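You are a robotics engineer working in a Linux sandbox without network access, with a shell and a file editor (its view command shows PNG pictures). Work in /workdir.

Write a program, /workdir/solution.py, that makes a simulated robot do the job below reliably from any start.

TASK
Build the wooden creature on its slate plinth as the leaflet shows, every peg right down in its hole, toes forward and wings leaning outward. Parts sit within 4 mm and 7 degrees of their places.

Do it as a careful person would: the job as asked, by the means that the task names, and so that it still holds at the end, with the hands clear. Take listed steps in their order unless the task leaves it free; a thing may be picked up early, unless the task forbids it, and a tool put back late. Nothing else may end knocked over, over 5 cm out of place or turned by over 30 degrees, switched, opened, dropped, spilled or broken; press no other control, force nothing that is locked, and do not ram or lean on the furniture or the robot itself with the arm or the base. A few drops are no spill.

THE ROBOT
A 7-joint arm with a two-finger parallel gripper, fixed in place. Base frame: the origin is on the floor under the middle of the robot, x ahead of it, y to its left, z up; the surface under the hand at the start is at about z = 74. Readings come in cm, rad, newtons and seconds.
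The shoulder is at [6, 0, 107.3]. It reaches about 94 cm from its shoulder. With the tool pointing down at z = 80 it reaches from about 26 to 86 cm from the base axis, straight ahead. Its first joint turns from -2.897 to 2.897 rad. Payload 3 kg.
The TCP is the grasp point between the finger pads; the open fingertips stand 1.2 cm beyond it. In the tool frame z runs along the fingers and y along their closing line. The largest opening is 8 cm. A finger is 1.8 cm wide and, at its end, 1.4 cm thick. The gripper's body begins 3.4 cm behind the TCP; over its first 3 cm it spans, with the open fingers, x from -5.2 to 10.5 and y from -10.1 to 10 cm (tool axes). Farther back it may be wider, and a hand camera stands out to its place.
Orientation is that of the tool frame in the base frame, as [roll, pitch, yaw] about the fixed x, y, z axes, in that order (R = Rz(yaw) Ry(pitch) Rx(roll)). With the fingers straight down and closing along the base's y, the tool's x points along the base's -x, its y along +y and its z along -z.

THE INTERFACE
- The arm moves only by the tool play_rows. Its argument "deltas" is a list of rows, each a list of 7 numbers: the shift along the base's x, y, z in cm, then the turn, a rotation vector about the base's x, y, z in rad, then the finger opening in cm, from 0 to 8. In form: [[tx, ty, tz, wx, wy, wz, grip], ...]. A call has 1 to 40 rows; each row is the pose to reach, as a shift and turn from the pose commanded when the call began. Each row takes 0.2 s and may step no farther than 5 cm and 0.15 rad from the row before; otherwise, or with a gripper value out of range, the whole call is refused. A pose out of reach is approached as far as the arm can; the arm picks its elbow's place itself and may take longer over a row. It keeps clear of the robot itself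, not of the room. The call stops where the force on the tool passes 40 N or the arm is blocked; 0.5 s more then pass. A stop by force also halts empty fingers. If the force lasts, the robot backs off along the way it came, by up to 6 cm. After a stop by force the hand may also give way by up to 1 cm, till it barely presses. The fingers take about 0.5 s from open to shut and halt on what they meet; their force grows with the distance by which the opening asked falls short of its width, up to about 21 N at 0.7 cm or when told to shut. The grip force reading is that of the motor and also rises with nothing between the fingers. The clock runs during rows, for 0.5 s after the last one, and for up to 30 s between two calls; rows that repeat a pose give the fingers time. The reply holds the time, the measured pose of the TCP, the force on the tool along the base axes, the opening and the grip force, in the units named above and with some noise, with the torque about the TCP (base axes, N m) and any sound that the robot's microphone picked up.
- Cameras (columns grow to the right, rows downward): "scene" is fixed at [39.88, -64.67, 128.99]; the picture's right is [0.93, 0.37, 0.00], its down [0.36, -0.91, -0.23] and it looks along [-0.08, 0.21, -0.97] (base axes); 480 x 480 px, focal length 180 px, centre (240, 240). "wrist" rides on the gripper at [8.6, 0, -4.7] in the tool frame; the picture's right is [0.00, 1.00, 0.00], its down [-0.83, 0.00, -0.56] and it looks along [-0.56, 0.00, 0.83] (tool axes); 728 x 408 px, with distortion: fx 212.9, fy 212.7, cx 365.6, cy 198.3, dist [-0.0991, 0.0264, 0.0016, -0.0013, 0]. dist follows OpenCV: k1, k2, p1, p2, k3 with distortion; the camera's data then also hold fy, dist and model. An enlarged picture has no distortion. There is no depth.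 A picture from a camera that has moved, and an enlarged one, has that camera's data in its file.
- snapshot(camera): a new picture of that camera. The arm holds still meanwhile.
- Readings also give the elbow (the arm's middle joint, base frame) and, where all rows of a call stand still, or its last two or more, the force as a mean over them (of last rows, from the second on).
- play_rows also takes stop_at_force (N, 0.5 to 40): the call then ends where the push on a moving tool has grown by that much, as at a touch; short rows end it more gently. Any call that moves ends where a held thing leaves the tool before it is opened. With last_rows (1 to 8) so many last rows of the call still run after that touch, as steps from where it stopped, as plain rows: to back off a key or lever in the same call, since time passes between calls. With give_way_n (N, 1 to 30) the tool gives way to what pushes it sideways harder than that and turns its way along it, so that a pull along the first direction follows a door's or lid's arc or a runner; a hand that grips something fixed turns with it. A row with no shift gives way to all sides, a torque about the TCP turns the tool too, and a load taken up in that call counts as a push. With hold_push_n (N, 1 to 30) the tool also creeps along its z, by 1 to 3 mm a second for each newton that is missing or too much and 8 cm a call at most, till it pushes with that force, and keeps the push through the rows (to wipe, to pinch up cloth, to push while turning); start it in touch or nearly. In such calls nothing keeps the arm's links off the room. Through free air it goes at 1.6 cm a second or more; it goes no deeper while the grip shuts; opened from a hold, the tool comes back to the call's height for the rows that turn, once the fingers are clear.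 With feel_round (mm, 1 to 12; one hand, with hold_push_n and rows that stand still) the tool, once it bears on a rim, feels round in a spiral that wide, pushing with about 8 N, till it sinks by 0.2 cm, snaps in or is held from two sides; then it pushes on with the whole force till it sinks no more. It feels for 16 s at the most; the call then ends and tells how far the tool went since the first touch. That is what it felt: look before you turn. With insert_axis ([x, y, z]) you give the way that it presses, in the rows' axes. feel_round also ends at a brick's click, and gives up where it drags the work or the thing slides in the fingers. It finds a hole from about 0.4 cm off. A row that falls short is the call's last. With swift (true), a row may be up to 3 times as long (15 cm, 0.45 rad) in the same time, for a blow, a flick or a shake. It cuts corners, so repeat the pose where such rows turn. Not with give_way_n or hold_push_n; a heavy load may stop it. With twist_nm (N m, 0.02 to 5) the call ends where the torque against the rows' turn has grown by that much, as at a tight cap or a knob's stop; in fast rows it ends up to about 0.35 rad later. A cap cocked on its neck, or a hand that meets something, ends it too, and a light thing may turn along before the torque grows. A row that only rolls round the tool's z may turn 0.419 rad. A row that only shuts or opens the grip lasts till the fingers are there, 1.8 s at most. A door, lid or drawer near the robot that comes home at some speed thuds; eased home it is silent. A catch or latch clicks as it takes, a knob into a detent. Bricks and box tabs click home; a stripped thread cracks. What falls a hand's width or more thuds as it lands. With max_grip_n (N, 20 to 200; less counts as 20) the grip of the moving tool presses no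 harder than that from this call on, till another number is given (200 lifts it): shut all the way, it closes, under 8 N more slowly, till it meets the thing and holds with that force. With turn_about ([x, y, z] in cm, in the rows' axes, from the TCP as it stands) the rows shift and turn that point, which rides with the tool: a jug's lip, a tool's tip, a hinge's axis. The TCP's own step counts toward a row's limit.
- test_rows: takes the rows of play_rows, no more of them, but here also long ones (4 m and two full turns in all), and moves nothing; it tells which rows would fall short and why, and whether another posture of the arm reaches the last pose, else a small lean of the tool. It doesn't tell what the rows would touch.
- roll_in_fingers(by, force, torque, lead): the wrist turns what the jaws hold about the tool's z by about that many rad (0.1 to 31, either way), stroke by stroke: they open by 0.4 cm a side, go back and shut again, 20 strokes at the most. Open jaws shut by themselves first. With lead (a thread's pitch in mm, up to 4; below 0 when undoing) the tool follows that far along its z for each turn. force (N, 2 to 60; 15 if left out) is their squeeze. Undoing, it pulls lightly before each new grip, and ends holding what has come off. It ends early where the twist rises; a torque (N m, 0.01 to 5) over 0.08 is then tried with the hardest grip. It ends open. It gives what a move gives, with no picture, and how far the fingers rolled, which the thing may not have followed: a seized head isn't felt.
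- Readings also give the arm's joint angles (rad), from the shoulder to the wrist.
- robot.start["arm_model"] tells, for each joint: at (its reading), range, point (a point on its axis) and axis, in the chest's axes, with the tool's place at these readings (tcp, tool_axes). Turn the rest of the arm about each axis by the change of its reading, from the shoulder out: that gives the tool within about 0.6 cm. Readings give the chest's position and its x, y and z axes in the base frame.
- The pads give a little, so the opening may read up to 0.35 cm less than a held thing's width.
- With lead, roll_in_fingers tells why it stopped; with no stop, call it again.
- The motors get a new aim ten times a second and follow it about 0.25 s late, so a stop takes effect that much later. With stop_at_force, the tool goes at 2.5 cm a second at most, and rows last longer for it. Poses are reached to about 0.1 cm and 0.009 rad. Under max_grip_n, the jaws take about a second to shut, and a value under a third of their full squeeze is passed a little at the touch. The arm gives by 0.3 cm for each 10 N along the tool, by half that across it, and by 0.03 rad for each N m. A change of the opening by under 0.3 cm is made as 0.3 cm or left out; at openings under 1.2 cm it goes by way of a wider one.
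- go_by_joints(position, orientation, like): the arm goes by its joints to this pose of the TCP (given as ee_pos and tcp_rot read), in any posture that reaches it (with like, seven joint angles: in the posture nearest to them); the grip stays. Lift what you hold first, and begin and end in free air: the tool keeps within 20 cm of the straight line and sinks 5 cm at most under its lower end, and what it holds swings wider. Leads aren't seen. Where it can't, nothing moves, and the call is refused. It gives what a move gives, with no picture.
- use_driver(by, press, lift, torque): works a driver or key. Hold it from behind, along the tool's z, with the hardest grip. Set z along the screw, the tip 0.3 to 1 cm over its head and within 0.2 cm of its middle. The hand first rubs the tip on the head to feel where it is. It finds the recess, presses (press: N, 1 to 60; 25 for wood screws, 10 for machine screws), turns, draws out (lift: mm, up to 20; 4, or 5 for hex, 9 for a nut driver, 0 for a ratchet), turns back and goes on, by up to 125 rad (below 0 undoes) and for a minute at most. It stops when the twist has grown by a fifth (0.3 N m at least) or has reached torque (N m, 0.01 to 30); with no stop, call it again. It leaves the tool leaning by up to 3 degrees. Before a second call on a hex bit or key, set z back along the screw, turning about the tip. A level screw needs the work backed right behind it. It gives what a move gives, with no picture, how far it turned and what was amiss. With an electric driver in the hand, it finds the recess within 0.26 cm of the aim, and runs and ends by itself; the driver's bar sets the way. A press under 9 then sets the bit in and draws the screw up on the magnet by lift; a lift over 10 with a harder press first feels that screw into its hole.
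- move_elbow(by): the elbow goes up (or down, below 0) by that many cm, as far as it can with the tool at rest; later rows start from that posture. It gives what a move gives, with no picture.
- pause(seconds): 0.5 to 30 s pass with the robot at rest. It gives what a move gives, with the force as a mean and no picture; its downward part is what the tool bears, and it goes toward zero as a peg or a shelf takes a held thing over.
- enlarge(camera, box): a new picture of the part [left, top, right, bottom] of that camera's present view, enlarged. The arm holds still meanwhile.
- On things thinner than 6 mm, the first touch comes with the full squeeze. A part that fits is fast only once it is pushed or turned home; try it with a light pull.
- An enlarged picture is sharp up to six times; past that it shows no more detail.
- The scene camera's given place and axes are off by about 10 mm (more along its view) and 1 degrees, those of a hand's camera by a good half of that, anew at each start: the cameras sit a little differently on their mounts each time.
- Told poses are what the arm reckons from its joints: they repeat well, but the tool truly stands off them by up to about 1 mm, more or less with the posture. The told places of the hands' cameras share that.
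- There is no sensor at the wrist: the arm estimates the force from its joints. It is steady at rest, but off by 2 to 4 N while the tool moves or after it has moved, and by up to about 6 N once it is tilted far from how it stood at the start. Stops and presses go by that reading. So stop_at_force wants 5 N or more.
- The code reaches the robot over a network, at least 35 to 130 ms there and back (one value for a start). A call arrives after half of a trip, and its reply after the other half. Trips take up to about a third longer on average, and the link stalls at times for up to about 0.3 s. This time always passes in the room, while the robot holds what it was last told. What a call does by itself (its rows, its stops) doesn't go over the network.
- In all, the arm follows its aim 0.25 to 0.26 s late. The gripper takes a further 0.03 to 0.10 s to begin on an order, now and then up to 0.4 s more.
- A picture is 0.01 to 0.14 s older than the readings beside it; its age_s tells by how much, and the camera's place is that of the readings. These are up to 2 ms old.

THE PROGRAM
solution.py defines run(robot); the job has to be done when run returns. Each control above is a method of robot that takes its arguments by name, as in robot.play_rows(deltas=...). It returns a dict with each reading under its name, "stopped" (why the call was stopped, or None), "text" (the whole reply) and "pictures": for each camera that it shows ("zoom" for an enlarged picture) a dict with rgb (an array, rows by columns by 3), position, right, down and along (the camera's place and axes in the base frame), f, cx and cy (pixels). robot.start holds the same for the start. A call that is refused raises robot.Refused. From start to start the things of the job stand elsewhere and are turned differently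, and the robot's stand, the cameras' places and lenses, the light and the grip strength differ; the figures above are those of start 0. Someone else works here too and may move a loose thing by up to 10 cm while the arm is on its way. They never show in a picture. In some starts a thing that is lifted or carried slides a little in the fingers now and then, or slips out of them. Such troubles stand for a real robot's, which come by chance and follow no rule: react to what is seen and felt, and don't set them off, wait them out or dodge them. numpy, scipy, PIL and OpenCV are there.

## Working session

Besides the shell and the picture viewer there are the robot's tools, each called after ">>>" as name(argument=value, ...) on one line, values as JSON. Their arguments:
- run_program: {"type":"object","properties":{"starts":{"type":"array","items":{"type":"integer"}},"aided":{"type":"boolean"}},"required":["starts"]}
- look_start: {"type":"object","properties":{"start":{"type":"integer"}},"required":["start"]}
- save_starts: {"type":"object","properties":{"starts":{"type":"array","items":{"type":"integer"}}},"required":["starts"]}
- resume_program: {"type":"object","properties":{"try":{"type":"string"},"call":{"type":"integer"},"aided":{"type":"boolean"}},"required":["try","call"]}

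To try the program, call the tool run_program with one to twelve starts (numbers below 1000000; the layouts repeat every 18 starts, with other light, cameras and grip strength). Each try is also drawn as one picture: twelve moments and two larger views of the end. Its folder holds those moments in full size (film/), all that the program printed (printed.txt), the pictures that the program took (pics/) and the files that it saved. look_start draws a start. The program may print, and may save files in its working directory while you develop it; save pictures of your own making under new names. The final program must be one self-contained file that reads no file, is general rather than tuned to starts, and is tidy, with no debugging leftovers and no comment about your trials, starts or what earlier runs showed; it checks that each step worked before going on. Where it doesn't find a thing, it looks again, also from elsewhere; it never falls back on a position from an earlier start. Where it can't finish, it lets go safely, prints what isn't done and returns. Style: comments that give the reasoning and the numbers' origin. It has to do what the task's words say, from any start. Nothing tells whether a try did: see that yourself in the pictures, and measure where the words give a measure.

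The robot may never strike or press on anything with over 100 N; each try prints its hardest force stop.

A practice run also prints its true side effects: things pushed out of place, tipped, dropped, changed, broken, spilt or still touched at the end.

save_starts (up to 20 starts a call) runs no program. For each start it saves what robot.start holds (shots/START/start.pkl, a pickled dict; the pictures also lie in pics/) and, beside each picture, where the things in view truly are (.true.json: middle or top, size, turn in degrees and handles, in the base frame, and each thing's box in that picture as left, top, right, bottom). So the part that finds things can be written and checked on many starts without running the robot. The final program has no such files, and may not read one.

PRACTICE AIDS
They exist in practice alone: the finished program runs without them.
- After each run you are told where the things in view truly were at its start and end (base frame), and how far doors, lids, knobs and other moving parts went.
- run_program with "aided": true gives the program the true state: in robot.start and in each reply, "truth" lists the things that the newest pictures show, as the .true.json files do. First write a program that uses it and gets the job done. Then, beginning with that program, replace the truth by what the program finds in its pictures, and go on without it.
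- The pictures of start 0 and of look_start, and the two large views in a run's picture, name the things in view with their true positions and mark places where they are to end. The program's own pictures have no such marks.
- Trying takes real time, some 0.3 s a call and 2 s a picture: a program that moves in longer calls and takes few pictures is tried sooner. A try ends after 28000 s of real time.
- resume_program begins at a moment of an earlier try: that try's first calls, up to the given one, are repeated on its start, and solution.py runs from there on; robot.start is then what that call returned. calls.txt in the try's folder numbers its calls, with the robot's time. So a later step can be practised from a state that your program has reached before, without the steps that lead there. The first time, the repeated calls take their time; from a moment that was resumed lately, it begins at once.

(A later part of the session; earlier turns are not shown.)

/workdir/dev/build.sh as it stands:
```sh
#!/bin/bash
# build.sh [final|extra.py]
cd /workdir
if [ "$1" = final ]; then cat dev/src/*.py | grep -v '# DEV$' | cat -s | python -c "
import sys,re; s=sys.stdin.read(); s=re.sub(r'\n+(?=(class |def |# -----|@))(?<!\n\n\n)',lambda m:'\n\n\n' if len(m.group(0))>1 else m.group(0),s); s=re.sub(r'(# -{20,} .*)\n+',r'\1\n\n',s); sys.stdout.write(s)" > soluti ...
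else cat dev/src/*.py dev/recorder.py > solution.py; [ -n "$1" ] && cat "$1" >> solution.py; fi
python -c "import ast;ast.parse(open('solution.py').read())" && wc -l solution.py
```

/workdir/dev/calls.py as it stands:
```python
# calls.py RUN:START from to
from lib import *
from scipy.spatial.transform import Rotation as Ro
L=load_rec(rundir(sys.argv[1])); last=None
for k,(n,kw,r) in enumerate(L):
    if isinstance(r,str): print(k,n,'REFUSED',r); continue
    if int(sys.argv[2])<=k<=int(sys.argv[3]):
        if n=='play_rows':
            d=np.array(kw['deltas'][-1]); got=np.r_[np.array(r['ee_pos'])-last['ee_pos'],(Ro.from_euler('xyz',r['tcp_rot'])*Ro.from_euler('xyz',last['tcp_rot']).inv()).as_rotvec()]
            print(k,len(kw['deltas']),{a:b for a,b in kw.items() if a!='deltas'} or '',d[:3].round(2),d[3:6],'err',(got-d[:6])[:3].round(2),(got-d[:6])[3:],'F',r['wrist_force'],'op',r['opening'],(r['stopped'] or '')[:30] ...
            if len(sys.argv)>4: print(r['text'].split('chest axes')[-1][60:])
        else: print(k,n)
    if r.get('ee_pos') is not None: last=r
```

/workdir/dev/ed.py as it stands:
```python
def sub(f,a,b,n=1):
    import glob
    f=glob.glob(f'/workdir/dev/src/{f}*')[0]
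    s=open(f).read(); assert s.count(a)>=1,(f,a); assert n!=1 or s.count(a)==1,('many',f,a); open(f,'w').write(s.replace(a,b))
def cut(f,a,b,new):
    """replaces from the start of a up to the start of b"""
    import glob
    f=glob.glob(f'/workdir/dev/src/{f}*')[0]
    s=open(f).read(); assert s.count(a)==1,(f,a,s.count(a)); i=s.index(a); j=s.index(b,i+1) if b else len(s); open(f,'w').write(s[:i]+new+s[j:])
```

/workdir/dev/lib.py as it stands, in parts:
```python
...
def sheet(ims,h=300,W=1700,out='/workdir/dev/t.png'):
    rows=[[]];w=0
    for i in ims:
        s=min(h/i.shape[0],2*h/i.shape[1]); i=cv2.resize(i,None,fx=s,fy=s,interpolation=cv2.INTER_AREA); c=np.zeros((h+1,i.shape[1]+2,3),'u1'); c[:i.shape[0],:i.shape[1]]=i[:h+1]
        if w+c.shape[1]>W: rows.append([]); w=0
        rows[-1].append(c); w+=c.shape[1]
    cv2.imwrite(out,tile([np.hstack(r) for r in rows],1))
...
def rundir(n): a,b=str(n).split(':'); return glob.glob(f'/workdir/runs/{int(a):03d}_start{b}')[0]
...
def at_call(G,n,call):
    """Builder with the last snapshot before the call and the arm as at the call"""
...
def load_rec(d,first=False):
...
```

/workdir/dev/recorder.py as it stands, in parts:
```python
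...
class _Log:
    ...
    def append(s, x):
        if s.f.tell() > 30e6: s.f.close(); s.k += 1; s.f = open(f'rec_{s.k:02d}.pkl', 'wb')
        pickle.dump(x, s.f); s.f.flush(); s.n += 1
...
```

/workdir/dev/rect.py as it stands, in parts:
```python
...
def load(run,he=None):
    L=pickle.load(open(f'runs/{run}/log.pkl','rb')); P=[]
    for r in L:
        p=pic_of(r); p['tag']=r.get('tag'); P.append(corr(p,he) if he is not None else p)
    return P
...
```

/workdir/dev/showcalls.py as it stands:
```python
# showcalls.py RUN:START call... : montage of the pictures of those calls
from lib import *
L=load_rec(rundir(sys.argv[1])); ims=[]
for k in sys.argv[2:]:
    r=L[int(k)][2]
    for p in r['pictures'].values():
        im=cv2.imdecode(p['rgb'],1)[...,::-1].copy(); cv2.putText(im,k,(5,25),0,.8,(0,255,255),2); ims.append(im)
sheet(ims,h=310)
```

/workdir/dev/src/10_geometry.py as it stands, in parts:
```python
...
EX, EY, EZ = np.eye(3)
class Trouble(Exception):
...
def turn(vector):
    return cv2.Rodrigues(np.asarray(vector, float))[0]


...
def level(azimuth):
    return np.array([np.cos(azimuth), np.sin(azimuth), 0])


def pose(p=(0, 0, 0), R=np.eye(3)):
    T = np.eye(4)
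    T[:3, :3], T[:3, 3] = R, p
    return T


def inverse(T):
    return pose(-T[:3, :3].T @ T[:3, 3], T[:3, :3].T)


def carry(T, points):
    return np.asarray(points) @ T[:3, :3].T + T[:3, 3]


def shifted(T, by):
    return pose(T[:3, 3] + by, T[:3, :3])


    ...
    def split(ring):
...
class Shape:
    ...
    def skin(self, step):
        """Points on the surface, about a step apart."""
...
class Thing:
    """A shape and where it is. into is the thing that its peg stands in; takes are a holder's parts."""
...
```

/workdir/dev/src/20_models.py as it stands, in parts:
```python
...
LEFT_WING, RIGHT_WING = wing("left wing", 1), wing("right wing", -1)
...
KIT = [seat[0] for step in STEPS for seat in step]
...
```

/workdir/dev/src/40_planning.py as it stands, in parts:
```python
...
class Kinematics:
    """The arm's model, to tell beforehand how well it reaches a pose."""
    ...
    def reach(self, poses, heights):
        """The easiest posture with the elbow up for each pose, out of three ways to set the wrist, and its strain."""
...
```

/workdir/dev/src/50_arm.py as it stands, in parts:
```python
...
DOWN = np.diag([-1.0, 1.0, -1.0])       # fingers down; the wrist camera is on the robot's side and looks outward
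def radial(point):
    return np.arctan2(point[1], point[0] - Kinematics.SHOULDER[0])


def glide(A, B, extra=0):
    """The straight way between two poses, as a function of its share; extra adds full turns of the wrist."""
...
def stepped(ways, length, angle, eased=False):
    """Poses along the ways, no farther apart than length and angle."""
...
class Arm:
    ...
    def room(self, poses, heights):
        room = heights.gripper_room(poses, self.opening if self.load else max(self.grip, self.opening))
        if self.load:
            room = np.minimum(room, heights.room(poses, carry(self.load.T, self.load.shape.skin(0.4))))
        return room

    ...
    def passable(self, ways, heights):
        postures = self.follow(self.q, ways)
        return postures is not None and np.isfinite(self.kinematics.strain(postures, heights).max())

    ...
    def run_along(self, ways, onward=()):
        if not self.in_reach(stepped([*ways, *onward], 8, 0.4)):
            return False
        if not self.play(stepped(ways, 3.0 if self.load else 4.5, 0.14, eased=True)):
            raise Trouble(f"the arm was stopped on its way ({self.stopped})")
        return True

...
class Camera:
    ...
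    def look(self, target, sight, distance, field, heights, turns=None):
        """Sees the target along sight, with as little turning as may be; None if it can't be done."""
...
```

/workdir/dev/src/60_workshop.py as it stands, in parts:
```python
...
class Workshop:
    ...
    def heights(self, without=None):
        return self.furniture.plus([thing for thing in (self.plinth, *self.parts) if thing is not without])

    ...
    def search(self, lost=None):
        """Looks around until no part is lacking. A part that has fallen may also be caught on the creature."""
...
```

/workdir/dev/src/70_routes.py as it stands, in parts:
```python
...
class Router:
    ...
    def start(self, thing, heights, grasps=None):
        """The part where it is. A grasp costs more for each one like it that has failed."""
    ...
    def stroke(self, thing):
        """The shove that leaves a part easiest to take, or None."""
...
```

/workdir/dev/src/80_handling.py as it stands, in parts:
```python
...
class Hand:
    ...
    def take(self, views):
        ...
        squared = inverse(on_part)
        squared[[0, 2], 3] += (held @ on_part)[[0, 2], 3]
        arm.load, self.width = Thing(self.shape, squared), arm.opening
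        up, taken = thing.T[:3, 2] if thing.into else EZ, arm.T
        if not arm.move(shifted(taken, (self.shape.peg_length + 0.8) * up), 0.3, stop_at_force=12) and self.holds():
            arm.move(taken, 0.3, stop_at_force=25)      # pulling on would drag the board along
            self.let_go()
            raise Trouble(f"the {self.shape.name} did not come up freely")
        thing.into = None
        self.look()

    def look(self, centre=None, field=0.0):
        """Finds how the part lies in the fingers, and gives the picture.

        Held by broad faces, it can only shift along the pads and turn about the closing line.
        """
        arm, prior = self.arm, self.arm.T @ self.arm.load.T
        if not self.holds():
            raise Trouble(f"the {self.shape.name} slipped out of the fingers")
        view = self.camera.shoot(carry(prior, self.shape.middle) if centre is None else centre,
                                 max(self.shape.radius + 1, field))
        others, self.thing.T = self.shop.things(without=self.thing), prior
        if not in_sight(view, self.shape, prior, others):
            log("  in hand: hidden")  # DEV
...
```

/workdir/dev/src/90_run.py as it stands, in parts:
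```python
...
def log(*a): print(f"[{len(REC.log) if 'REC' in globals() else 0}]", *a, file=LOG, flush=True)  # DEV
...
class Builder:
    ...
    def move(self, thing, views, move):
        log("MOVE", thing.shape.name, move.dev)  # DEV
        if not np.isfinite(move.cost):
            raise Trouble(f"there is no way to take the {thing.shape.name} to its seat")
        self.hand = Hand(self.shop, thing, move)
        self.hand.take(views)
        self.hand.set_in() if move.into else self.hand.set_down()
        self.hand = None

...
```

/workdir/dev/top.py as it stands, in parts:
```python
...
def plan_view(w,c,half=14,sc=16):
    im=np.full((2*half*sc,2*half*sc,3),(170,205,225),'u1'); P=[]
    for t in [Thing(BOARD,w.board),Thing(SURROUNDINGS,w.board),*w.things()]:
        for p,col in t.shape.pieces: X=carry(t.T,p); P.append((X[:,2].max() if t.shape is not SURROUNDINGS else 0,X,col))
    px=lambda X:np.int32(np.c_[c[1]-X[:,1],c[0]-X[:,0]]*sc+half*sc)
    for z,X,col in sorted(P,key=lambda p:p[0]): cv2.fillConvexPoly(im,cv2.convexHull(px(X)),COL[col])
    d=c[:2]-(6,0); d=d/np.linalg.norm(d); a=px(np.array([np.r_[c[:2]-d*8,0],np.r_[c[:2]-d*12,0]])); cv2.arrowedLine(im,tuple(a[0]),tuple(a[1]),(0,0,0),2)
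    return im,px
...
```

```bash
cd /workdir && sed -n 186,215p runs/045_start220/log.txt | cut -c1-200; cd dev; OMP_NUM_THREADS=1 python calls.py 45:220 514 534 | cut -c1-220; cat > /tmp/r.py <<'EOF'
from lib import *
L=load_rec(rundir('45:220'))
for k in range(522,529):
    n,kw,r=L[k]; print(k,n,r.get('ee_pos'),r.get('tcp_rot'))
print(np.array(L[527][1]['deltas']).round(2))
print(L[527][2]['text'][-500:])
EOF
PYTHONPATH=. python /tmp/r.py; OMP_NUM_THREADS=1 python showcalls.py 45:220 519 525; grep -n -B14 -A6 TROUBLE ../runs/045_start215/log.txt | cut -c1-200
```

```text
[502]     elbow [ 0.33  0.1  -0.01] [0.05 0.  ] 
[508]     elbow [-0.11 -0.11  0.04] [0.01 0.  ] 
[514] inspect [ 82.4 -31.6  74.7] 3 [('left wing', 0.98), ('right wing', 0.65)]
[514]   moved by ([0.03, -0.03, 0.04], [0.006, 0.002, 0.004]) [ 82.5  -31.53  74.75]
[514] MOVE left wing 15.6 p-1 w3.1 g2.2 t0/12 c0.8/0.2 table
[518]     elbow [-0.34 -0.13  0.  ] [0.05 0.  ] 
[520]   before grasp 0.95 ([0.02, 0.02, -0.04], [0.003, -0.001, 0.004])
[523]   at grasp ([0.01, -0.01, 0.03], [0.0, -0.003, -0.001]) [ 2.6 -1.5 -0.4]
[524]   shut 2.77 3.07 [ 1.5 -2.2  0.7]
[526]   in hand 0.5 ([-0.02, 0.01, -0.04], [-0.045, -0.016, -0.019]) 2.77
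[526]   slid? 0.97 ([-0.1, 0.05, -0.42], [0.189, 0.021, -0.073]) TAKEN
[528] TROUBLE the arm was stopped on its way (stopped in row 6: the held thing left the tool; the commanded pose is now the measured one)
[538]   slid [(0.74, [-0.06, 0.06], -0.004), (0.75, [-0.06, 0.06], -0.004), (0.3, [-1.77, 0.06], 0.006), (0.24, [1.85, 0.07], -0.003), (0.16, [3.24, 2.75], -0.005)]
[538] FOLLOW plinth 0.13
[538]   slid [(0.82, [-0.04, 0.04], 0.0), (0.82, [-0.04, 0.04], 0.0), (0.33, [-6.19, 0.05], 0.001), (0.08, [-0.04, -2.89], 0.002), (0.07, [-5.76, -1.59], -0.069)]
[538] FOLLOW board 0.09
[544] searched, lacking []
[550]     elbow [0.59 0.59 0.41] [0.01 0.  ] 
[554]     elbow [0.6  0.6  0.12] [0.01 0.  ] 
[555] review neck 0.85 ([-0.0, -0.04, -0.0], [-0.005, 0.003, 0.002])
[555] review tail 0.84 ([-0.04, 0.12, 0.02], [0.003, 0.002, 0.004])
[555] review orange crest 0.76 ([-0.03, 0.09, -0.05], [-0.005, 0.004, -0.002])
[555] review red crest 0.76 ([-0.01, 0.07, -0.04], [0.003, 0.004, 0.013])
[558]     elbow [ 0.12  0.12 -0.06] [0.04 0.  ] 
[562]     by way out
[565]     by joints
[566]     bend 0
[571] inspect [ 91.6 -31.5  74.6] 3 [('left wing', 0.9), ('right wing', 0.67)]
[571]   moved by ([0.02, 0.02, 0.06], [-0.003, 0.003, -0.011]) [ 91.53 -31.42  74.61]
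[571] MOVE left wing inf p0 w0.6 g1.4 t90/16 cinf/0.3 body
514 2  [0. 0. 0.] [0. 0. 0.] err [ 0.01  0.   -0.03] [0. 0. 0.] F [1.3, -1.7, -1.8] op 4.71 
515 test_rows
516 20  [ 3.91  2.83 -4.48] [ 0.002  0.005 -2.08 ] err [-0.   -0.02 -0.01] [0.001 0.003 0.001] F [4.0, -1.2, -1.7] op 4.71 
517 move_elbow
518 test_rows
519 enlarge
520 3 {'stop_at_force': 7} [-0.    0.01 -1.03] [-0.005  0.004 -0.001] err [ 0.03 -0.01 -0.02] [-0.001  0.004  0.001] F [2.0, -0.9, -1.1] op 4.71 
521 7 {'stop_at_force': 7} [-0.03  0.   -1.98] [ 0.001 -0.004 -0.001] err [0.01 0.02 0.09] [-0.001 -0.005  0.001] F [2.2, -0.8, -0.9] op 4.71 
522 1  [-0.01 -0.01 -0.07] [0. 0. 0.] err [-0.01 -0.02 -0.05] [ 0.     0.002 -0.   ] F [2.6, -1.5, -0.4] op 4.71 
523 2  [0. 0. 0.] [0. 0. 0.] err [-0.03 -0.01  0.  ] [0. 0. 0.] F [1.5, -2.2, 0.7] op 2.77 
524 9 {'stop_at_force': 12} [0.  0.  2.6] [0. 0. 0.] err [-0.01  0.01  0.  ] [0. 0. 0.] F [1.7, -2.6, -0.4] op 2.77 
525 enlarge
526 test_rows
527 30  [-8.69 38.42  0.04] [ 0.281 -0.22   0.072] err [  8.69 -38.44  10.13] [-0.283  0.215 -0.072] F [1.8, -1.9, 1.7] op 0.0 stopped in row 6: the held thi
528 2  [0. 0. 0.] [0. 0. 0.] err [-0.01  0.    0.  ] [0. 0. 0.] F [1.7, -2.0, 1.1] op 0.99 
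529 8 {'stop_at_force': 15} [-0.03  0.02  3.  ] [0. 0. 0.] err [-0.01 -0.01 -0.03] [0.    0.002 0.   ] F [0.1, -1.2, -0.8] op 0.99 
530 test_rows
531 2  [0.   0.   0.93] [0. 0. 0.] err [0.05 0.   0.05] [-0.    -0.002 -0.   ] F [0.5, -3.5, 0.1] op 0.99 
532 test_rows
533 10  [-23.46   8.37  14.94] [0. 0. 0.] err [-0.06  0.01 -0.03] [0. 0. 0.] F [0.6, -1.5, -1.1] op 0.99 
534 enlarge
58-[169]   slid? 0.88 ([0.09, -0.05, 0.02], [0.004, 0.025, -0.159]) 
59-[170]   laid ([-0.04, -0.05, 0.05], [-0.002, 0.002, 0.0]) [-1.6 -0.8 -0.6] 
60-[171]   opened 7.42 [-1.6 -0.9 -0.5]
61-[175]     elbow [-0.26 -0.26 -0.01] [0.03 0.  ] 
62-[182]     elbow [-0.27 -0.27 -0.05] [0.01 0.  ] 
63-[183] inspect [ 38.3 -24.8  74.7] 3 [('front leg', 0.86)]
64-[183]   moved by ([0.03, 0.01, -0.02], [-0.003, -0.003, -0.01]) [ 38.33 -24.81  74.68]
65-[183] MOVE front leg 8.6 p0 w2.4 g1.1 t45/45 c0.7/1.2 holder
66-[187]     elbow [-0.16 -0.16  0.03] [0.01 0.  ] 
67-[189]   before grasp 0.96 ([-0.02, -0.03, -0.03], [-0.004, 0.007, -0.001])
68-[191]   at grasp ([-0.01, 0.02, 0.02], [0.001, 0.0, -0.007]) [-0.8 -1.1 -1. ]
69-[192]   shut 2.3 2.37 [-0.8 -1.1 -1.1]
70-[194]   in hand 0.96 ([0.01, -0.01, 0.01], [0.002, 0.004, -0.001]) 2.3
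71-[194]     by way out
72:[195] TROUBLE the arm was stopped on its way up (stopped in row 7: the held thing left the tool; the commanded pose is now the measured one)
73-[200]     by way out
74-[203]     by joints
75-[204]     bend 0
76-[209]   slid [(0.79, [0.02, -0.02], -0.0), (0.79, [0.02, -0.02], -0.0), (0.37, [-0.0, 2.81], 0.002), (0.18, [-7.64, 0.1], 0.016), (0.17, [-2.75, 0.16], 0.01)]
77-[209] FOLLOW plinth 0.03
78-[209]   slid [(0.8, [0.04, -0.01], -0.001), (0.8, [0.04, -0.01], -0.001), (0.29, [-4.22, 0.06], -0.0), (0.38, [2.45, 0.02], -0.002), (0.31, [-6.16, 0.06], -0.0)]Traceback (most recent call last):
  File "/tmp/r.py", line 1, in <module>
    from lib import *
  File "/workdir/dev/lib.py", line 8, in <module>
    import numpy as np, cv2
ModuleNotFoundError: No module named 'cv2'
```

View /workdir/runs/045_start220/film.png

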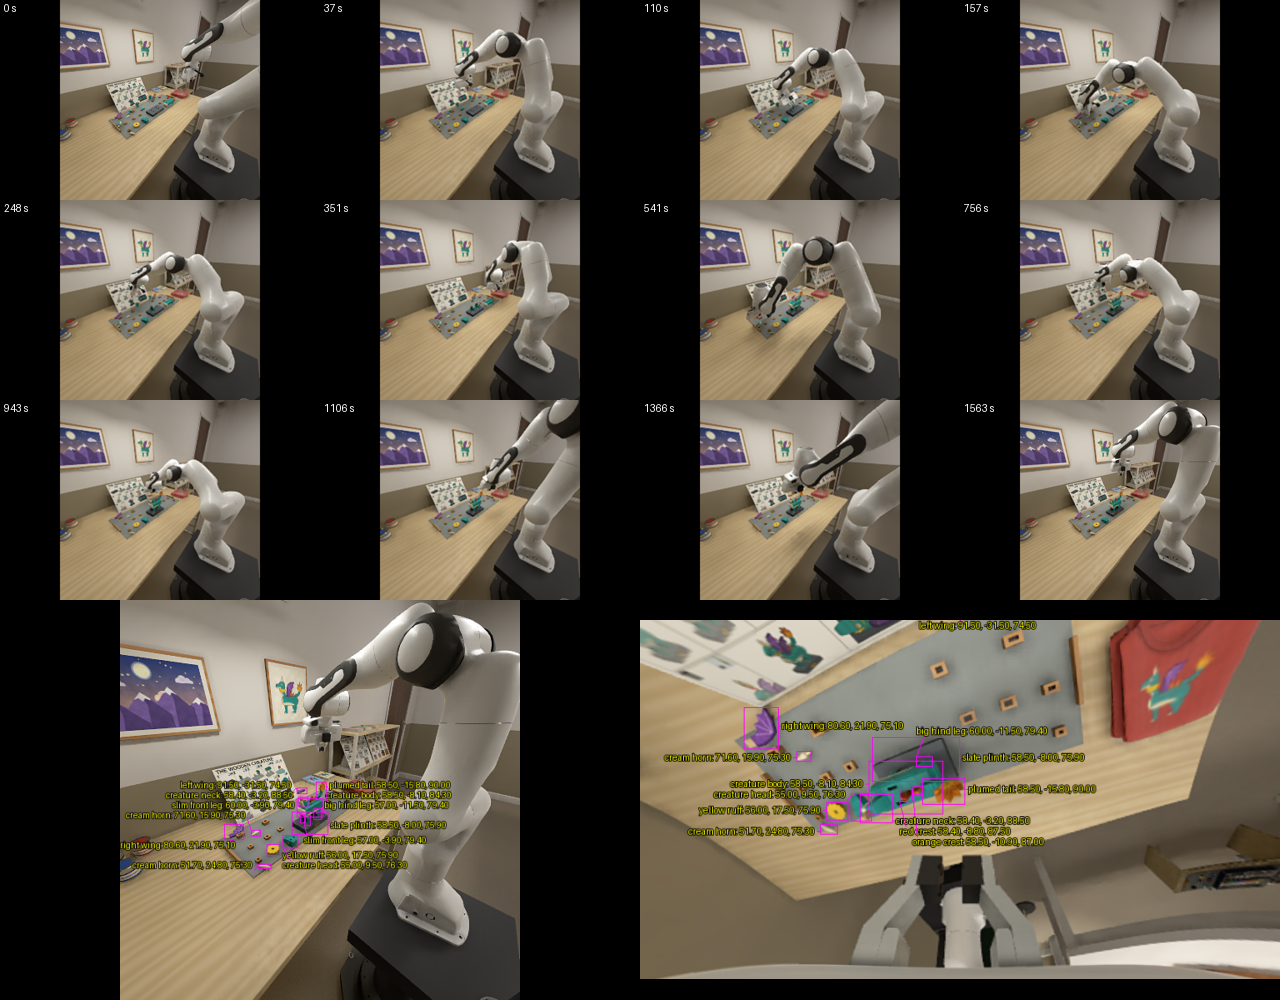

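```bash
cd /workdir/dev && cat > w4.py <<'EOF'
from top import *
b=at_call(G,'45:220',600)
arm,shop=b.arm,b.shop; K=arm.kinematics
w=next(t for t in shop.parts if t.shape is LEFT_WING)
sk=carry(w.T,w.shape.skin(0.4)); r=np.linalg.norm(sk[:,:2]-(6,0),axis=1); print(r.min(),r.max(),w.middle)
h=shop.heights(without=w)
az=radial(w.middle)
for pitch in (0,0.15,0.3,0.45,0.6,0.8,1.0):
    rs=np.arange(78,95,0.25)
    R=turn(az*EZ)@turn(-pitch*EY)@DOWN
    P=[pose(np.array([6,0,75.3])+x*level(az),R) for x in rs]
    q,s=K.reach(P,h); print(pitch,R[:,2]@level(az),rs[np.isfinite(s)].max() if np.isfinite(s).any() else None)
st=b.router.stroke(w); print(st and (st.cost,st.ease,st.start[:3,3],st.end[:3,3]), len(b.router.dev_options))
im,px=plan_view(shop,w.middle,20,12); sheet([im],h=480)
EOF
OMP_NUM_THREADS=1 python w4.py
```

```text
87.86781194367995 92.71605475837292 [ 91.582 -31.496  74.58 ]
0 0.0 79.75
0.15 0.14943813247359922 82.5
0.3 0.29552020666133955 84.25
0.45 0.4349655341112303 None
0.6 0.5646424733950354 None
0.8 0.7173560908995228 80.75
1.0 0.8414709848078966 85.5
None 0
```

View /workdir/dev/t.png

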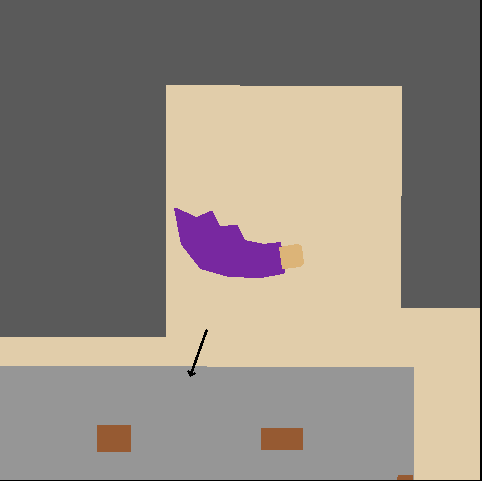

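```bash
cd /workdir/dev && cat > /tmp/e1.py <<'EOF'
from ed import *
sub('80','''        thing.into = None
        self.look()

''','''        thing.into = None
        self.look()

    def draw_in(self):
        """A part that falls from high up may tumble 10 cm, so a far one is first brought well within reach, low."""
        arm = self.arm
        far = np.linalg.norm(arm.T[:2, 3] - Kinematics.SHOULDER[:2]) - 72       # the arm takes parts up to some 84 cm
        for climb in (0.2, 0.5, 1) if far > 2 else ():
            way = [glide(arm.T, shifted(arm.T, far * (climb * EZ - level(radial(arm.T[:3, 3])))))]
            if (arm.room(stepped(way, 1, 0.1), self.heights).min() > 0.5
                    and arm.passable(way, self.heights) and arm.run_along(way)):
                log("  drawn in", round(far, 1), climb)  # DEV
                return

''')
sub('90','''        self.hand.take(views)
''','''        self.hand.take(views)
        self.hand.draw_in()
''')
EOF
PYTHONPATH=. python /tmp/e1.py; cat > w5.py <<'EOF'
from top import *
import glob
for d in sorted(glob.glob('/workdir/runs/04[05]_*'))+sorted(glob.glob('/workdir/runs/039_*')):
    n=d.split('/')[-1]; n=str(int(n[:3]))+':'+n.split('start')[1]
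    for call,name,dev,held,T,op,w in pickle.load(open(d+'/grasps.pkl','rb')):
        r=np.linalg.norm(T[:2,3]-(6,0))
        if r<76: continue
        b=at_call(G,n,call); arm,shop=b.arm,b.shop
        sh=next(s for s in KIT if s.name==name)
        th=min((t for t in shop.parts if t.shape is sh),key=lambda t:np.linalg.norm(t.middle-T[:3,3]))
        arm.load=Thing(sh,held); h=shop.heights(without=th); out=[]
        far=r-72
        for climb in (0.2,0.5,1):
            way = [glide(arm.T, shifted(arm.T, far * (climb * EZ - level(radial(arm.T[:3, 3])))))]
            out.append((float(arm.room(stepped(way, 1, 0.1), h).min().round(1)),bool(arm.passable(way,h))))
        print(n,name,round(r),dev[:12],out,flush=True)
EOF
OMP_NUM_THREADS=1 timeout 550 python w5.py
```

```text
40:101 front leg 76 8.8 p0 w2.4  [(1.5, True), (1.8, True), (1.8, True)]
40:106 neck 81 7.6 p0 w1.0  [(1.5, True), (1.5, True), (1.5, True)]
40:106 horn 78 6.4 p0 w1.5  [(0.9, True), (0.9, True), (1.5, True)]
40:107 right wing 87 11.3 p-1 w4. [(1.5, True), (1.8, True), (1.8, True)]
40:107 horn 77 5.8 p0 w1.5  [(0.9, True), (1.5, True), (1.5, True)]
40:109 right wing 83 13.0 p-1 w4. [(0.2, True), (0.9, True), (0.9, True)]
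40:109 front leg 87 13.0 p-1 w6. [(0.9, True), (0.9, True), (0.9, True)]
40:109 horn 88 12.9 p-1 w4. [(0.5, False), (1.1, True), (1.8, True)]
40:87 left wing 80 13.9 p-1 w4. [(1.5, True), (1.5, True), (1.8, True)]
40:87 horn 82 10.1 p-1 w1. [(1.1, True), (1.1, True), (1.1, True)]
40:93 horn 83 10.7 p-1 w1. [(0.2, True), (0.5, True), (0.9, True)]
45:215 right wing 87 11.6 p-1 w4. [(1.8, True), (1.8, True), (1.8, True)]
45:215 horn 76 13.1 p-1 w1. [(0.9, False), (1.5, True), (1.5, True)]
45:218 neck 80 4.3 p0 w1.0  [(0.9, True), (1.5, True), (1.5, True)]
45:218 left wing 78 15.1 p2 w2.6 [(1.1, True), (1.1, True), (1.1, True)]
45:218 right wing 77 11.7 p-1 w1. [(1.5, True), (1.5, True), (1.5, True)]
45:219 horn 82 10.2 p0 w1.5 [(0.2, True), (0.5, True), (0.9, True)]
45:220 hind leg 78 3.9 p0 w4.1  [(0.0, True), (0.0, True), (0.1, True)]
45:220 left wing 79 15.6 p-1 w3. [(1.5, True), (1.8, True), (1.8, True)]
45:221 front leg 77 9.3 p-1 w2.4 [(0.5, True), (0.9, True), (0.9, True)]
45:221 left wing 79 13.4 p-1 w4. [(1.1, True), (1.1, True), (1.1, True)]
45:221 left wing 77 5.4 p0 w0.6  [(0.9, True), (1.5, True), (1.5, True)]
45:221 right wing 78 13.8 p-1 w4. [(0.9, True), (1.5, True), (1.5, True)]
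45:222 left wing 80 11.8 p-1 w4. [(0.9, True), (1.5, True), (1.5, True)]
45:222 left wing 78 5.6 p1 w0.6  [(1.5, True), (1.5, True), (1.5, True)]
45:222 right wing 82 12.2 p-1 w1. [(1.5, True), (1.5, True), (1.8, True)]
39:75 horn 83 10.5 p-1 w1. [(0.2, True), (0.5, True), (0.9, True)]
39:79 right wing 78 5.4 p0 w0.6  [(0.9, True), (1.5, True), (1.5, True)]
39:81 neck 76 7.7 p-1 w7.4 [(1.5, True), (1.5, True), (1.5, True)]
39:84 right wing 78 11.2 p-1 w3. [(1.5, True), (1.5, True), (1.5, True)]
39:84 horn 78 5.6 p0 w1.5  [(0.9, True), (1.5, True), (1.5, True)]
39:86 right wing 80 11.5 p-1 w4. [(1.5, True), (1.5, True), (1.5, True)]
39:86 horn 82 10.4 p-1 w4. [(0.9, True), (1.5, True), (1.5, True)]
```

```bash
cd /workdir; grep -H -E "jolted|come up freely" runs/0[34]*/printed.txt | cut -c1-150; cd dev; cat > j1.py <<'EOF'
from top import *
import glob,re
rows=[]
for d in sorted(glob.glob('/workdir/runs/0[1-4]*_*')):
    try: L=open(d+'/log.txt').read().split('\n')
    except Exception: continue
    mv=None;F0=None
    for l in L:
        if ' MOVE ' in l: mv=l
        m=re.search(r'at grasp .*\) \[(.*)\]',l)
        if m: F0=np.array(m.group(1).split(),float)
        m=re.search(r'shut (\S+) (\S+) \[(.*)\]',l)
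        if m and F0 is not None and mv:
            F=np.array(m.group(3).split(),float)
            rows.append((d.split('/')[-1],mv,np.linalg.norm(F-F0),F-F0,l))
import collections
by=collections.defaultdict(list)
for r in rows: by[re.search(r'MOVE (\D+) ',r[1]).group(1)].append(r[2])
for k,v in by.items(): print(k,len(v),np.percentile(v,[50,90,100]).round(1))
for r in rows:
    if r[2]>6: print(r[0],r[1][:70],r[3].round(1))
EOF
OMP_NUM_THREADS=1 python j1.py
```

```text
runs/039_start75/printed.txt:Setback: the hand was jolted as it closed on the left wing
runs/039_start81/printed.txt:Setback: the left wing did not come up freely
runs/040_start109/printed.txt:Setback: the hand was jolted as it closed on the red crest
runs/040_start109/printed.txt:Setback: the left wing did not come up freely
runs/041_start203/printed.txt:Setback: the red crest did not come up freely
runs/041_start205/printed.txt:Setback: the left wing did not come up freely
runs/042_start211/printed.txt:Setback: the left wing did not come up freely
runs/043_start216/printed.txt:Setback: the hand was jolted as it closed on the red crest
runs/045_start218/printed.txt:Setback: the hand was jolted as it closed on the red crest
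runs/045_start218/printed.txt:Setback: the left wing did not come up freely
front leg 288 [0.3 1.4 5.9]
hind leg 134 [0.4 1.4 3.3]
body 66 [0.8 2.  3.8]
red crest 67 [ 0.7  2.5 12.6]
orange crest 67 [1.  2.1 3.1]
tail 74 [0.7 2.5 6. ]
neck 91 [0.4 1.5 2.6]
horn 127 [0.5 2.3 4.9]
left wing 155 [0.8 2.6 8.6]
right wing 124 [ 0.6  2.2 11.2]
ruff 47 [0.2 1.5 2.6]
head 49 [0.4 1.7 3.4]
018_start13 [590] MOVE right wing 11.7 p-1 w5.0 g2.4 t13/13 c0.5/0.4 table [-3.5 -1.1  6.2]
018_start13 [623] MOVE right wing 12.3 p-1 w4.5 g2.0 t26/26 c1.4/0.3 table [-1.1  1.1  7.8]
018_start4 [542] MOVE left wing 14.6 p-1 w4.7 g2.5 t13/24 c0.6/0.3 table [1.3 5.  5.3]
032_start34 [465] MOVE red crest 3.1 p0 w0.7 g0.3 t1/0 c0.1/0.1 body [12.3  0.6  1.4]
033_start52 [774] MOVE right wing 13.4 p-1 w6.1 g2.4 t46/45 c0.9/0.6 holder [ 9.5 -1.6  0.1]
037_start52 [814] MOVE right wing 13.4 p-1 w6.1 g2.4 t46/45 c0.9/0.6 holder [10.5 -3.8  0.1]
038_start74 [682] MOVE left wing 14.9 p-1 w4.7 g1.9 t0/0 c0.4/0.2 table [-0.9  3.   8. ]
045_start218 [322] MOVE red crest 3.1 p0 w0.7 g0.3 t0/0 c0.1/0.1 body [-11.6   0.    4.8]
```

```bash
cd /workdir/dev; grep -n -i -B1 -A8 "CREST" src/20_models.py | sed -n 1,60p; cat > j2.py <<'EOF'
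from top import *
import glob
for n in ('45:218','40:109','45:219','45:221','39:75'):
    d=rundir(n); L=load_rec(d)
    for call,name,dev,held,T,op,w in pickle.load(open(d+'/grasps.pkl','rb')):
        if 'crest' in name or ('wing' in name and w<1) or name=='tail':
            k=call-1; r=L[k][2]; p=next(x[2] for x in L[k-1::-1] if x[0]=='play_rows')
            print(n,call,name,dev[:22],'tcp in part',inverse(held)[:3,3].round(2),'y',inverse(held)[:3,1].round(1),'moved',(np.array(r['ee_pos'])-p['ee_pos']).round(2),'dt',round(r['t']-p['t'],2),'F',r['wrist_force'],r['gripper_force'],p['opening'],(r['stopped'] or '')[:90])
    del L
EOF
OMP_NUM_THREADS=1 python j2.py; cat x_close2.py x_m.py
```

```text
36-
37:def crest(name, colour, outline, peg):
38-    height = outline[4][1]
39-    return part(Shape(name, colour).plate(outline, 0.68).peg(peg, 0.68, 0, -1.8), (EY, -EY),
40-                [((-0.1, 0, 0.42 * height), EY, 0), ((-0.05, 0, 0.25 * height), raised(6), 1)], 1.8)
41-
42-
43-def ruff_ring(z):
44-    """Twelve lobes, each traced by four corners."""
45-    return circle(1, z, n=48) * np.c_[np.tile([[2.61], [2.52], [2.3], [2.52]], (12, 2)), np.ones(48)]
--
106-     ((-4.2, 0, 4.6), EY, 7)], 1.8)     # the last resort: jaws that shut on the plume's spikes may jolt the whole board
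107:RED_CREST = crest("red crest", "red",
108-                  [(-0.98, 0), (0.98, 0), (0.8, 1.33), (0.04, 2.48), (-0.86, 3.18), (-1.17, 1.38)], 1.4)
109:ORANGE_CREST = crest("orange crest", "orange",
110-                     [(-0.73, 0), (0.73, 0), (0.66, 0.92), (0.06, 1.73), (-0.61, 2.2), (-0.81, 1.06)], 0.9)
111-LEFT_WING, RIGHT_WING = wing("left wing", 1), wing("right wing", -1)
112-HORN = part(
113-    Shape("horn", "cream").loft([circle(r, z) for r, z in ((0.73, 0), (0.73, 1.2), (0.43, 2.55), (0.15, 3.5))])
114-    .loft([circle(r, z) for r, z in ((0.11, -1.3), (0.4, -0.9), (0.4, 0))]), (-EY,), [((0, 0, 0.6), EX, 0)], 1.3)
115-RUFF = part(Shape("ruff", "yellow").loft([ruff_ring(0), ruff_ring(0.8)]).hole(rectangle(1.06, 1.06, 0.8)), (-EZ,),
116-            [((0, 0, 0.4), EY, 0), ((0, 0, 0.4), EX, 0)], 2.0)
117-BODY, HEAD, WINGS = body(), head(), (LEFT_WING, RIGHT_WING)
--
128-    [(BODY, PLINTH, (BODY_X, 0, 4.6))],
129:    [(RED_CREST, BODY, (-0.56, 0, 5))],
130:    [(ORANGE_CREST, BODY, (-2.71, 0, 5))],
131-    [(TAIL, BODY, (-4.65, 0, 5))],
132-    [(NECK, BODY, (4.35, 0, 5))],
133-    [(LEFT_WING, BODY, (1.45, 1.6, 5)), (RIGHT_WING, BODY, (1.45, -1.6, 5))],
134-    [(RUFF, NECK, (1.6, 0, 3.2))],
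135-    [(HEAD, NECK, (1.6, 0, 4.0))],
136-    [(HORN, HEAD, (HORN_X, 1.05, 3.4)), (HORN, HEAD, (HORN_X, -1.05, 3.4))],
137-]
138-KIT = [seat[0] for step in STEPS for seat in step]
--
158-        ((TAIL,), (2.77, 2.18, 1.8), ((-13, -16.5),)),
159:        ((RED_CREST,), (2.97, 1.88, 1.8), ((-32, -6.5),)),
160:        ((ORANGE_CREST,), (2.47, 1.88, 1.8), ((-32.5, 2.5),)),
161-        ((RUFF,), (2.6, 2.6, 0.9), ((25.5, 2.5),))) for x, y in places]
162-
163-
164-BOARD_X, BOARD_Y = (-38, 38), (-22.5, 7.5)
165-BOARD = (Shape("board", "grey").box(BOARD_X, BOARD_Y, (TABLE - MAT, 0))
166-         .box((-37.9, -36.7), (-13.5, -1.5), (0, 1.8), "holder").box((36.7, 37.9), (-13.5, -1.5), (0, 1.8), "holder")
167-         .done(1.0))
168-# The leaflet leans against the wall behind the board. Beyond the board's ends stand other things.
45:218 331 red crest 3.1 p0 w0.7 g0.3 t0/0  tcp in part [-0.1   0.01  1.91] y [ 0.  1. -0.] moved [-0.32 -0.12  0.23] dt 1.0 F [-10.7, 0.1, 6.0] 33.9 2.27 stopped in row 1: the force on the tool passed its limit at 43 N (the readings are from af
45:218 415 red crest 3.8 p0 w0.7 g0.4 t8/7  tcp in part [-0.25 -0.05  2.02] y [-0. -1. -0.] moved [-0.03  0.01  0.  ] dt 1.3 F [-1.9, 0.9, 0.6] 33.7 2.3 
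45:218 459 orange crest 3.3 p0 w0.7 g0.5 t1/0  tcp in part [-0.35 -0.05  1.84] y [ 0.  1. -0.] moved [-0.04 -0.01  0.01] dt 1.2 F [-1.5, 0.9, -0.1] 34.0 2.41 
45:218 506 tail 4.0 p0 w1.2 g0.8 t15/1 tcp in part [-0.74 -0.01  1.82] y [-0.  1. -0.] moved [ 0.   -0.01  0.02] dt 1.2 F [-0.8, 1.2, 0.0] 34.5 2.84 
45:218 678 left wing 4.6 p0 w0.6 g1.4 t17/1 tcp in part [-0.17  1.46  5.08] y [ 0.   1.  -0.3] moved [-0.04 -0.01 -0.02] dt 1.2 F [1.1, 1.0, 0.2] 33.9 2.12 
45:218 732 left wing 4.7 p1 w0.6 g1.5 t19/1 tcp in part [-1.04  1.67  5.94] y [ 0.  -1.   0.3] moved [0.08 0.02 0.05] dt 1.2 F [-1.0, 0.5, 0.3] 34.2 2.09 
40:109 595 red crest 3.1 p0 w0.7 g0.3 t1/0  tcp in part [-0.11  0.02  1.87] y [-0.  1.  0.] moved [ 0.12 -0.16  0.22] dt 0.8 F [-0.2, -3.0, 0.9] 44.6 2.23 stopped in row 1: the force on the tool passed its limit at 40 N (the readings are from af
40:109 644 red crest 3.8 p0 w0.7 g0.4 t8/7  tcp in part [-0.18  0.02  2.06] y [-0. -1. -0.] moved [0.   0.   0.01] dt 1.1 F [1.6, 1.2, 0.0] 45.5 2.3 
40:109 690 orange crest 3.3 p0 w0.7 g0.5 t1/0  tcp in part [-0.32 -0.07  1.73] y [0. 1. 0.] moved [-0.04  0.    0.  ] dt 1.2 F [-2.4, 0.7, -1.3] 45.6 2.2 
40:109 740 tail 4.0 p0 w1.2 g0.8 t15/1 tcp in part [-0.71  0.07  1.78] y [0. 1. 0.] moved [0.03 0.01 0.04] dt 1.2 F [1.6, 0.2, -1.2] 45.3 2.81 
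40:109 960 left wing 4.7 p1 w0.6 g1.5 t19/1 tcp in part [-1.    1.7   5.93] y [ 0.   1.  -0.3] moved [-0.05  0.13  0.06] dt 1.2 F [-5.0, 0.2, 0.0] 45.1 2.21 
40:109 1009 left wing 5.4 p1 w0.6 g1.5 t23/2 tcp in part [-1.1   1.67  5.91] y [-0.  -1.   0.3] moved [-0.01 -0.01  0.01] dt 1.4 F [-0.5, -1.4, -0.2] 44.9 2.09 
45:219 377 red crest 3.1 p0 w0.7 g0.3 t1/1  tcp in part [-0.11 -0.04  1.94] y [ 0.  1. -0.] moved [-0.02  0.   -0.01] dt 1.2 F [0.4, 0.3, -0.1] 23.7 2.24 
45:219 422 orange crest 3.3 p0 w0.7 g0.5 t1/1  tcp in part [-0.36  0.02  1.8 ] y [-0.  1.  0.] moved [-0.02  0.03  0.06] dt 1.2 F [0.5, -0.5, -0.1] 23.4 2.39 
45:219 472 tail 4.0 p0 w1.2 g0.8 t15/1 tcp in part [-0.75  0.07  1.73] y [0. 1. 0.] moved [0.03 0.03 0.04] dt 1.1 F [2.3, -0.5, 0.6] 23.2 2.85 
45:219 664 left wing 4.8 p1 w0.6 g1.5 t22/2 tcp in part [-1.07  1.66  5.91] y [-0.  -1.   0.3] moved [0.02 0.01 0.  ] dt 1.1 F [0.7, 0.1, 0.8] 23.1 2.17 
45:221 367 red crest 3.1 p0 w0.7 g0.3 t0/0  tcp in part [-0.07  0.    1.93] y [0. 1. 0.] moved [0. 0. 0.] dt 1.2 F [0.3, -0.4, 0.9] 35.4 2.24 
45:221 412 orange crest 3.4 p0 w0.7 g0.6 t1/0  tcp in part [-0.63  0.02  1.81] y [-0.  1.  0.] moved [0.03 0.   0.04] dt 1.2 F [-0.6, -2.3, 1.0] 35.9 2.4 
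45:221 456 tail 3.7 p0 w1.2 g0.8 t15/1 tcp in part [-0.52  0.06  1.81] y [-0.  1.  0.] moved [0.05 0.02 0.08] dt 1.2 F [4.4, 0.1, 1.9] 35.2 2.82 
45:221 596 left wing 5.4 p0 w0.6 g1.5 t34/3 tcp in part [0.63 1.46 4.91] y [-0.   1.  -0.3] moved [0.01 0.   0.02] dt 1.4 F [0.9, 0.1, 0.0] 35.2 2.2 
45:221 721 right wing 4.6 p0 w0.6 g1.2 t28/2 tcp in part [-0.12 -1.32  4.52] y [-0.   1.   0.3] moved [-0.02 -0.01  0.  ] dt 1.2 F [0.8, 0.5, 1.2] 34.5 2.12 
39:75 497 red crest 3.1 p0 w0.7 g0.3 t1/0  tcp in part [-0.12 -0.02  1.94] y [-0.  1. -0.] moved [-0.02  0.    0.01] dt 1.2 F [0.1, -1.6, 0.2] 40.7 2.26 
39:75 543 orange crest 3.3 p0 w0.7 g0.5 t1/0  tcp in part [-0.38 -0.04  1.81] y [ 0.  1. -0.] moved [-0.03 -0.01  0.01] dt 1.2 F [-1.5, -1.4, -1.5] 40.0 2.4 
39:75 590 tail 4.0 p0 w1.2 g0.8 t15/1 tcp in part [-0.75 -0.08  1.78] y [ 0.  1. -0.] moved [-0.04  0.01 -0.01] dt 1.2 F [-0.4, -2.9, -1.3] 40.3 2.82 
39:75 841 left wing 4.8 p1 w0.6 g1.5 t23/2 tcp in part [-1.11  1.71  5.94] y [ 0.  -1.   0.3] moved [0.03 0.01 0.03] dt 1.2 F [0.0, -0.3, 1.7] 40.3 2.14 
def _run(robot):
    sid=start_id(robot); mode=MODES[sid]
    shop=Workshop(robot); b=Builder(shop); arm=shop.arm; shop.find_plinth(); shop.update(shop.survey_views())
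    t=next(p for p in shop.parts if p.shape is mode[0]); rng=np.random.default_rng(sid); n=0; ev=[]; t0=time.time()
    rows=lambda g,**k: arm.note(robot.play_rows(deltas=[[0,0,0,0,0,0,g]]*2,**k))
    for attempt in range(4):
        views=b.inspect(t); H=shop.heights(without=t)
        here=b.router.start(t,H); here.costs+=99*(here.grasps.dev_pinches!=mode[1])+99*mode[2](here.grasps.poses); m=Move(here,here); h=Hand(shop,t,m); tool=t.T@pose(mode[3])@m.on_part
        if attempt==0: print(sid,m.dev,(pose(mode[3])@m.on_part)[:3,3].round(2))
        if m.cost>50: return
        op=m.width+1.6; arm.set_grip(op); arm.travel(h.backed_off(tool,op),shop.heights(),[tool]); arm.move(tool,.3,stop_at_force=7); arm.settle(tool)
        def shot(): return shop.camera.shoot(carry(arm.T,(0,0,8)),30)
        v=shot(); loose=[p for p in shop.things() if not p.takes and not p.into and p is not t]
        loose=sorted(loose,key=lambda p:-len(visible_edges(v,p.shape,p.T,shop.things(without=p))[0]))[:2]
        def track(v,reach):
            out=[]
            for p in loose:
                T,a=fit(p.shape,p.T,[v],shop.things(without=p),reach,(1,1,.001,.001,.001,.1)); out.append((round(apart(T,p.T)[0],2),round(a,2))); p.T=T
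            return out
        first=track(v,(.5,.3,.15)); big=False
        while n<N and not big:
            for k in range(8):
                arm.move(tool@pose(rng.normal(0,1,3)*(.1,.04,.1),turn(rng.normal(0,.006,3)))); a=arm.T; rows(0); n+=1; d=apart(a,arm.T)[0]
                big=bool(arm.stopped or arm.opening<m.width-.3 or d>.3)
                if big: ev.append(('BIG',n,round(float(d),2),(arm.stopped or '')[55:72]))
                rows(op)
                if big: break
            if not big:
                now=track(shot(),(.5,.3,.15)); log(n,now)
                if any(d>.1 and g>.4 or g<.6*f[1] and f[1]>.5 for (d,g),f in zip(now,first)):
                    ev.append(('jolt',n,max(float(d) for d,g in now))); big=any(d>.2 or g<.6*f[1] for (d,g),f in zip(now,first))
        if n>=N: break
        print(n,ev[-1:]); arm.move(h.backed_off(arm.T,op),.4,stop_at_force=10)
    print('closings',n,ev)
N=72
_no=lambda P:0
_A=(TAIL,0,_no,(0,0,0)); _B=(TAIL,1,_no,(0,0,0)); _C=(TAIL,3,_no,(-.2,0,1.3))
MODES={0:_A,1:_A,3:_A,4:_A,5:_B,6:_B,7:_B,8:_B,2:_C,13:_C,14:_C,17:_C}
```

```bash
cd /workdir && dev/build.sh && python -c "import ast;ast.parse(open('solution.py').read())"
```

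```text
2754 solution.py
```

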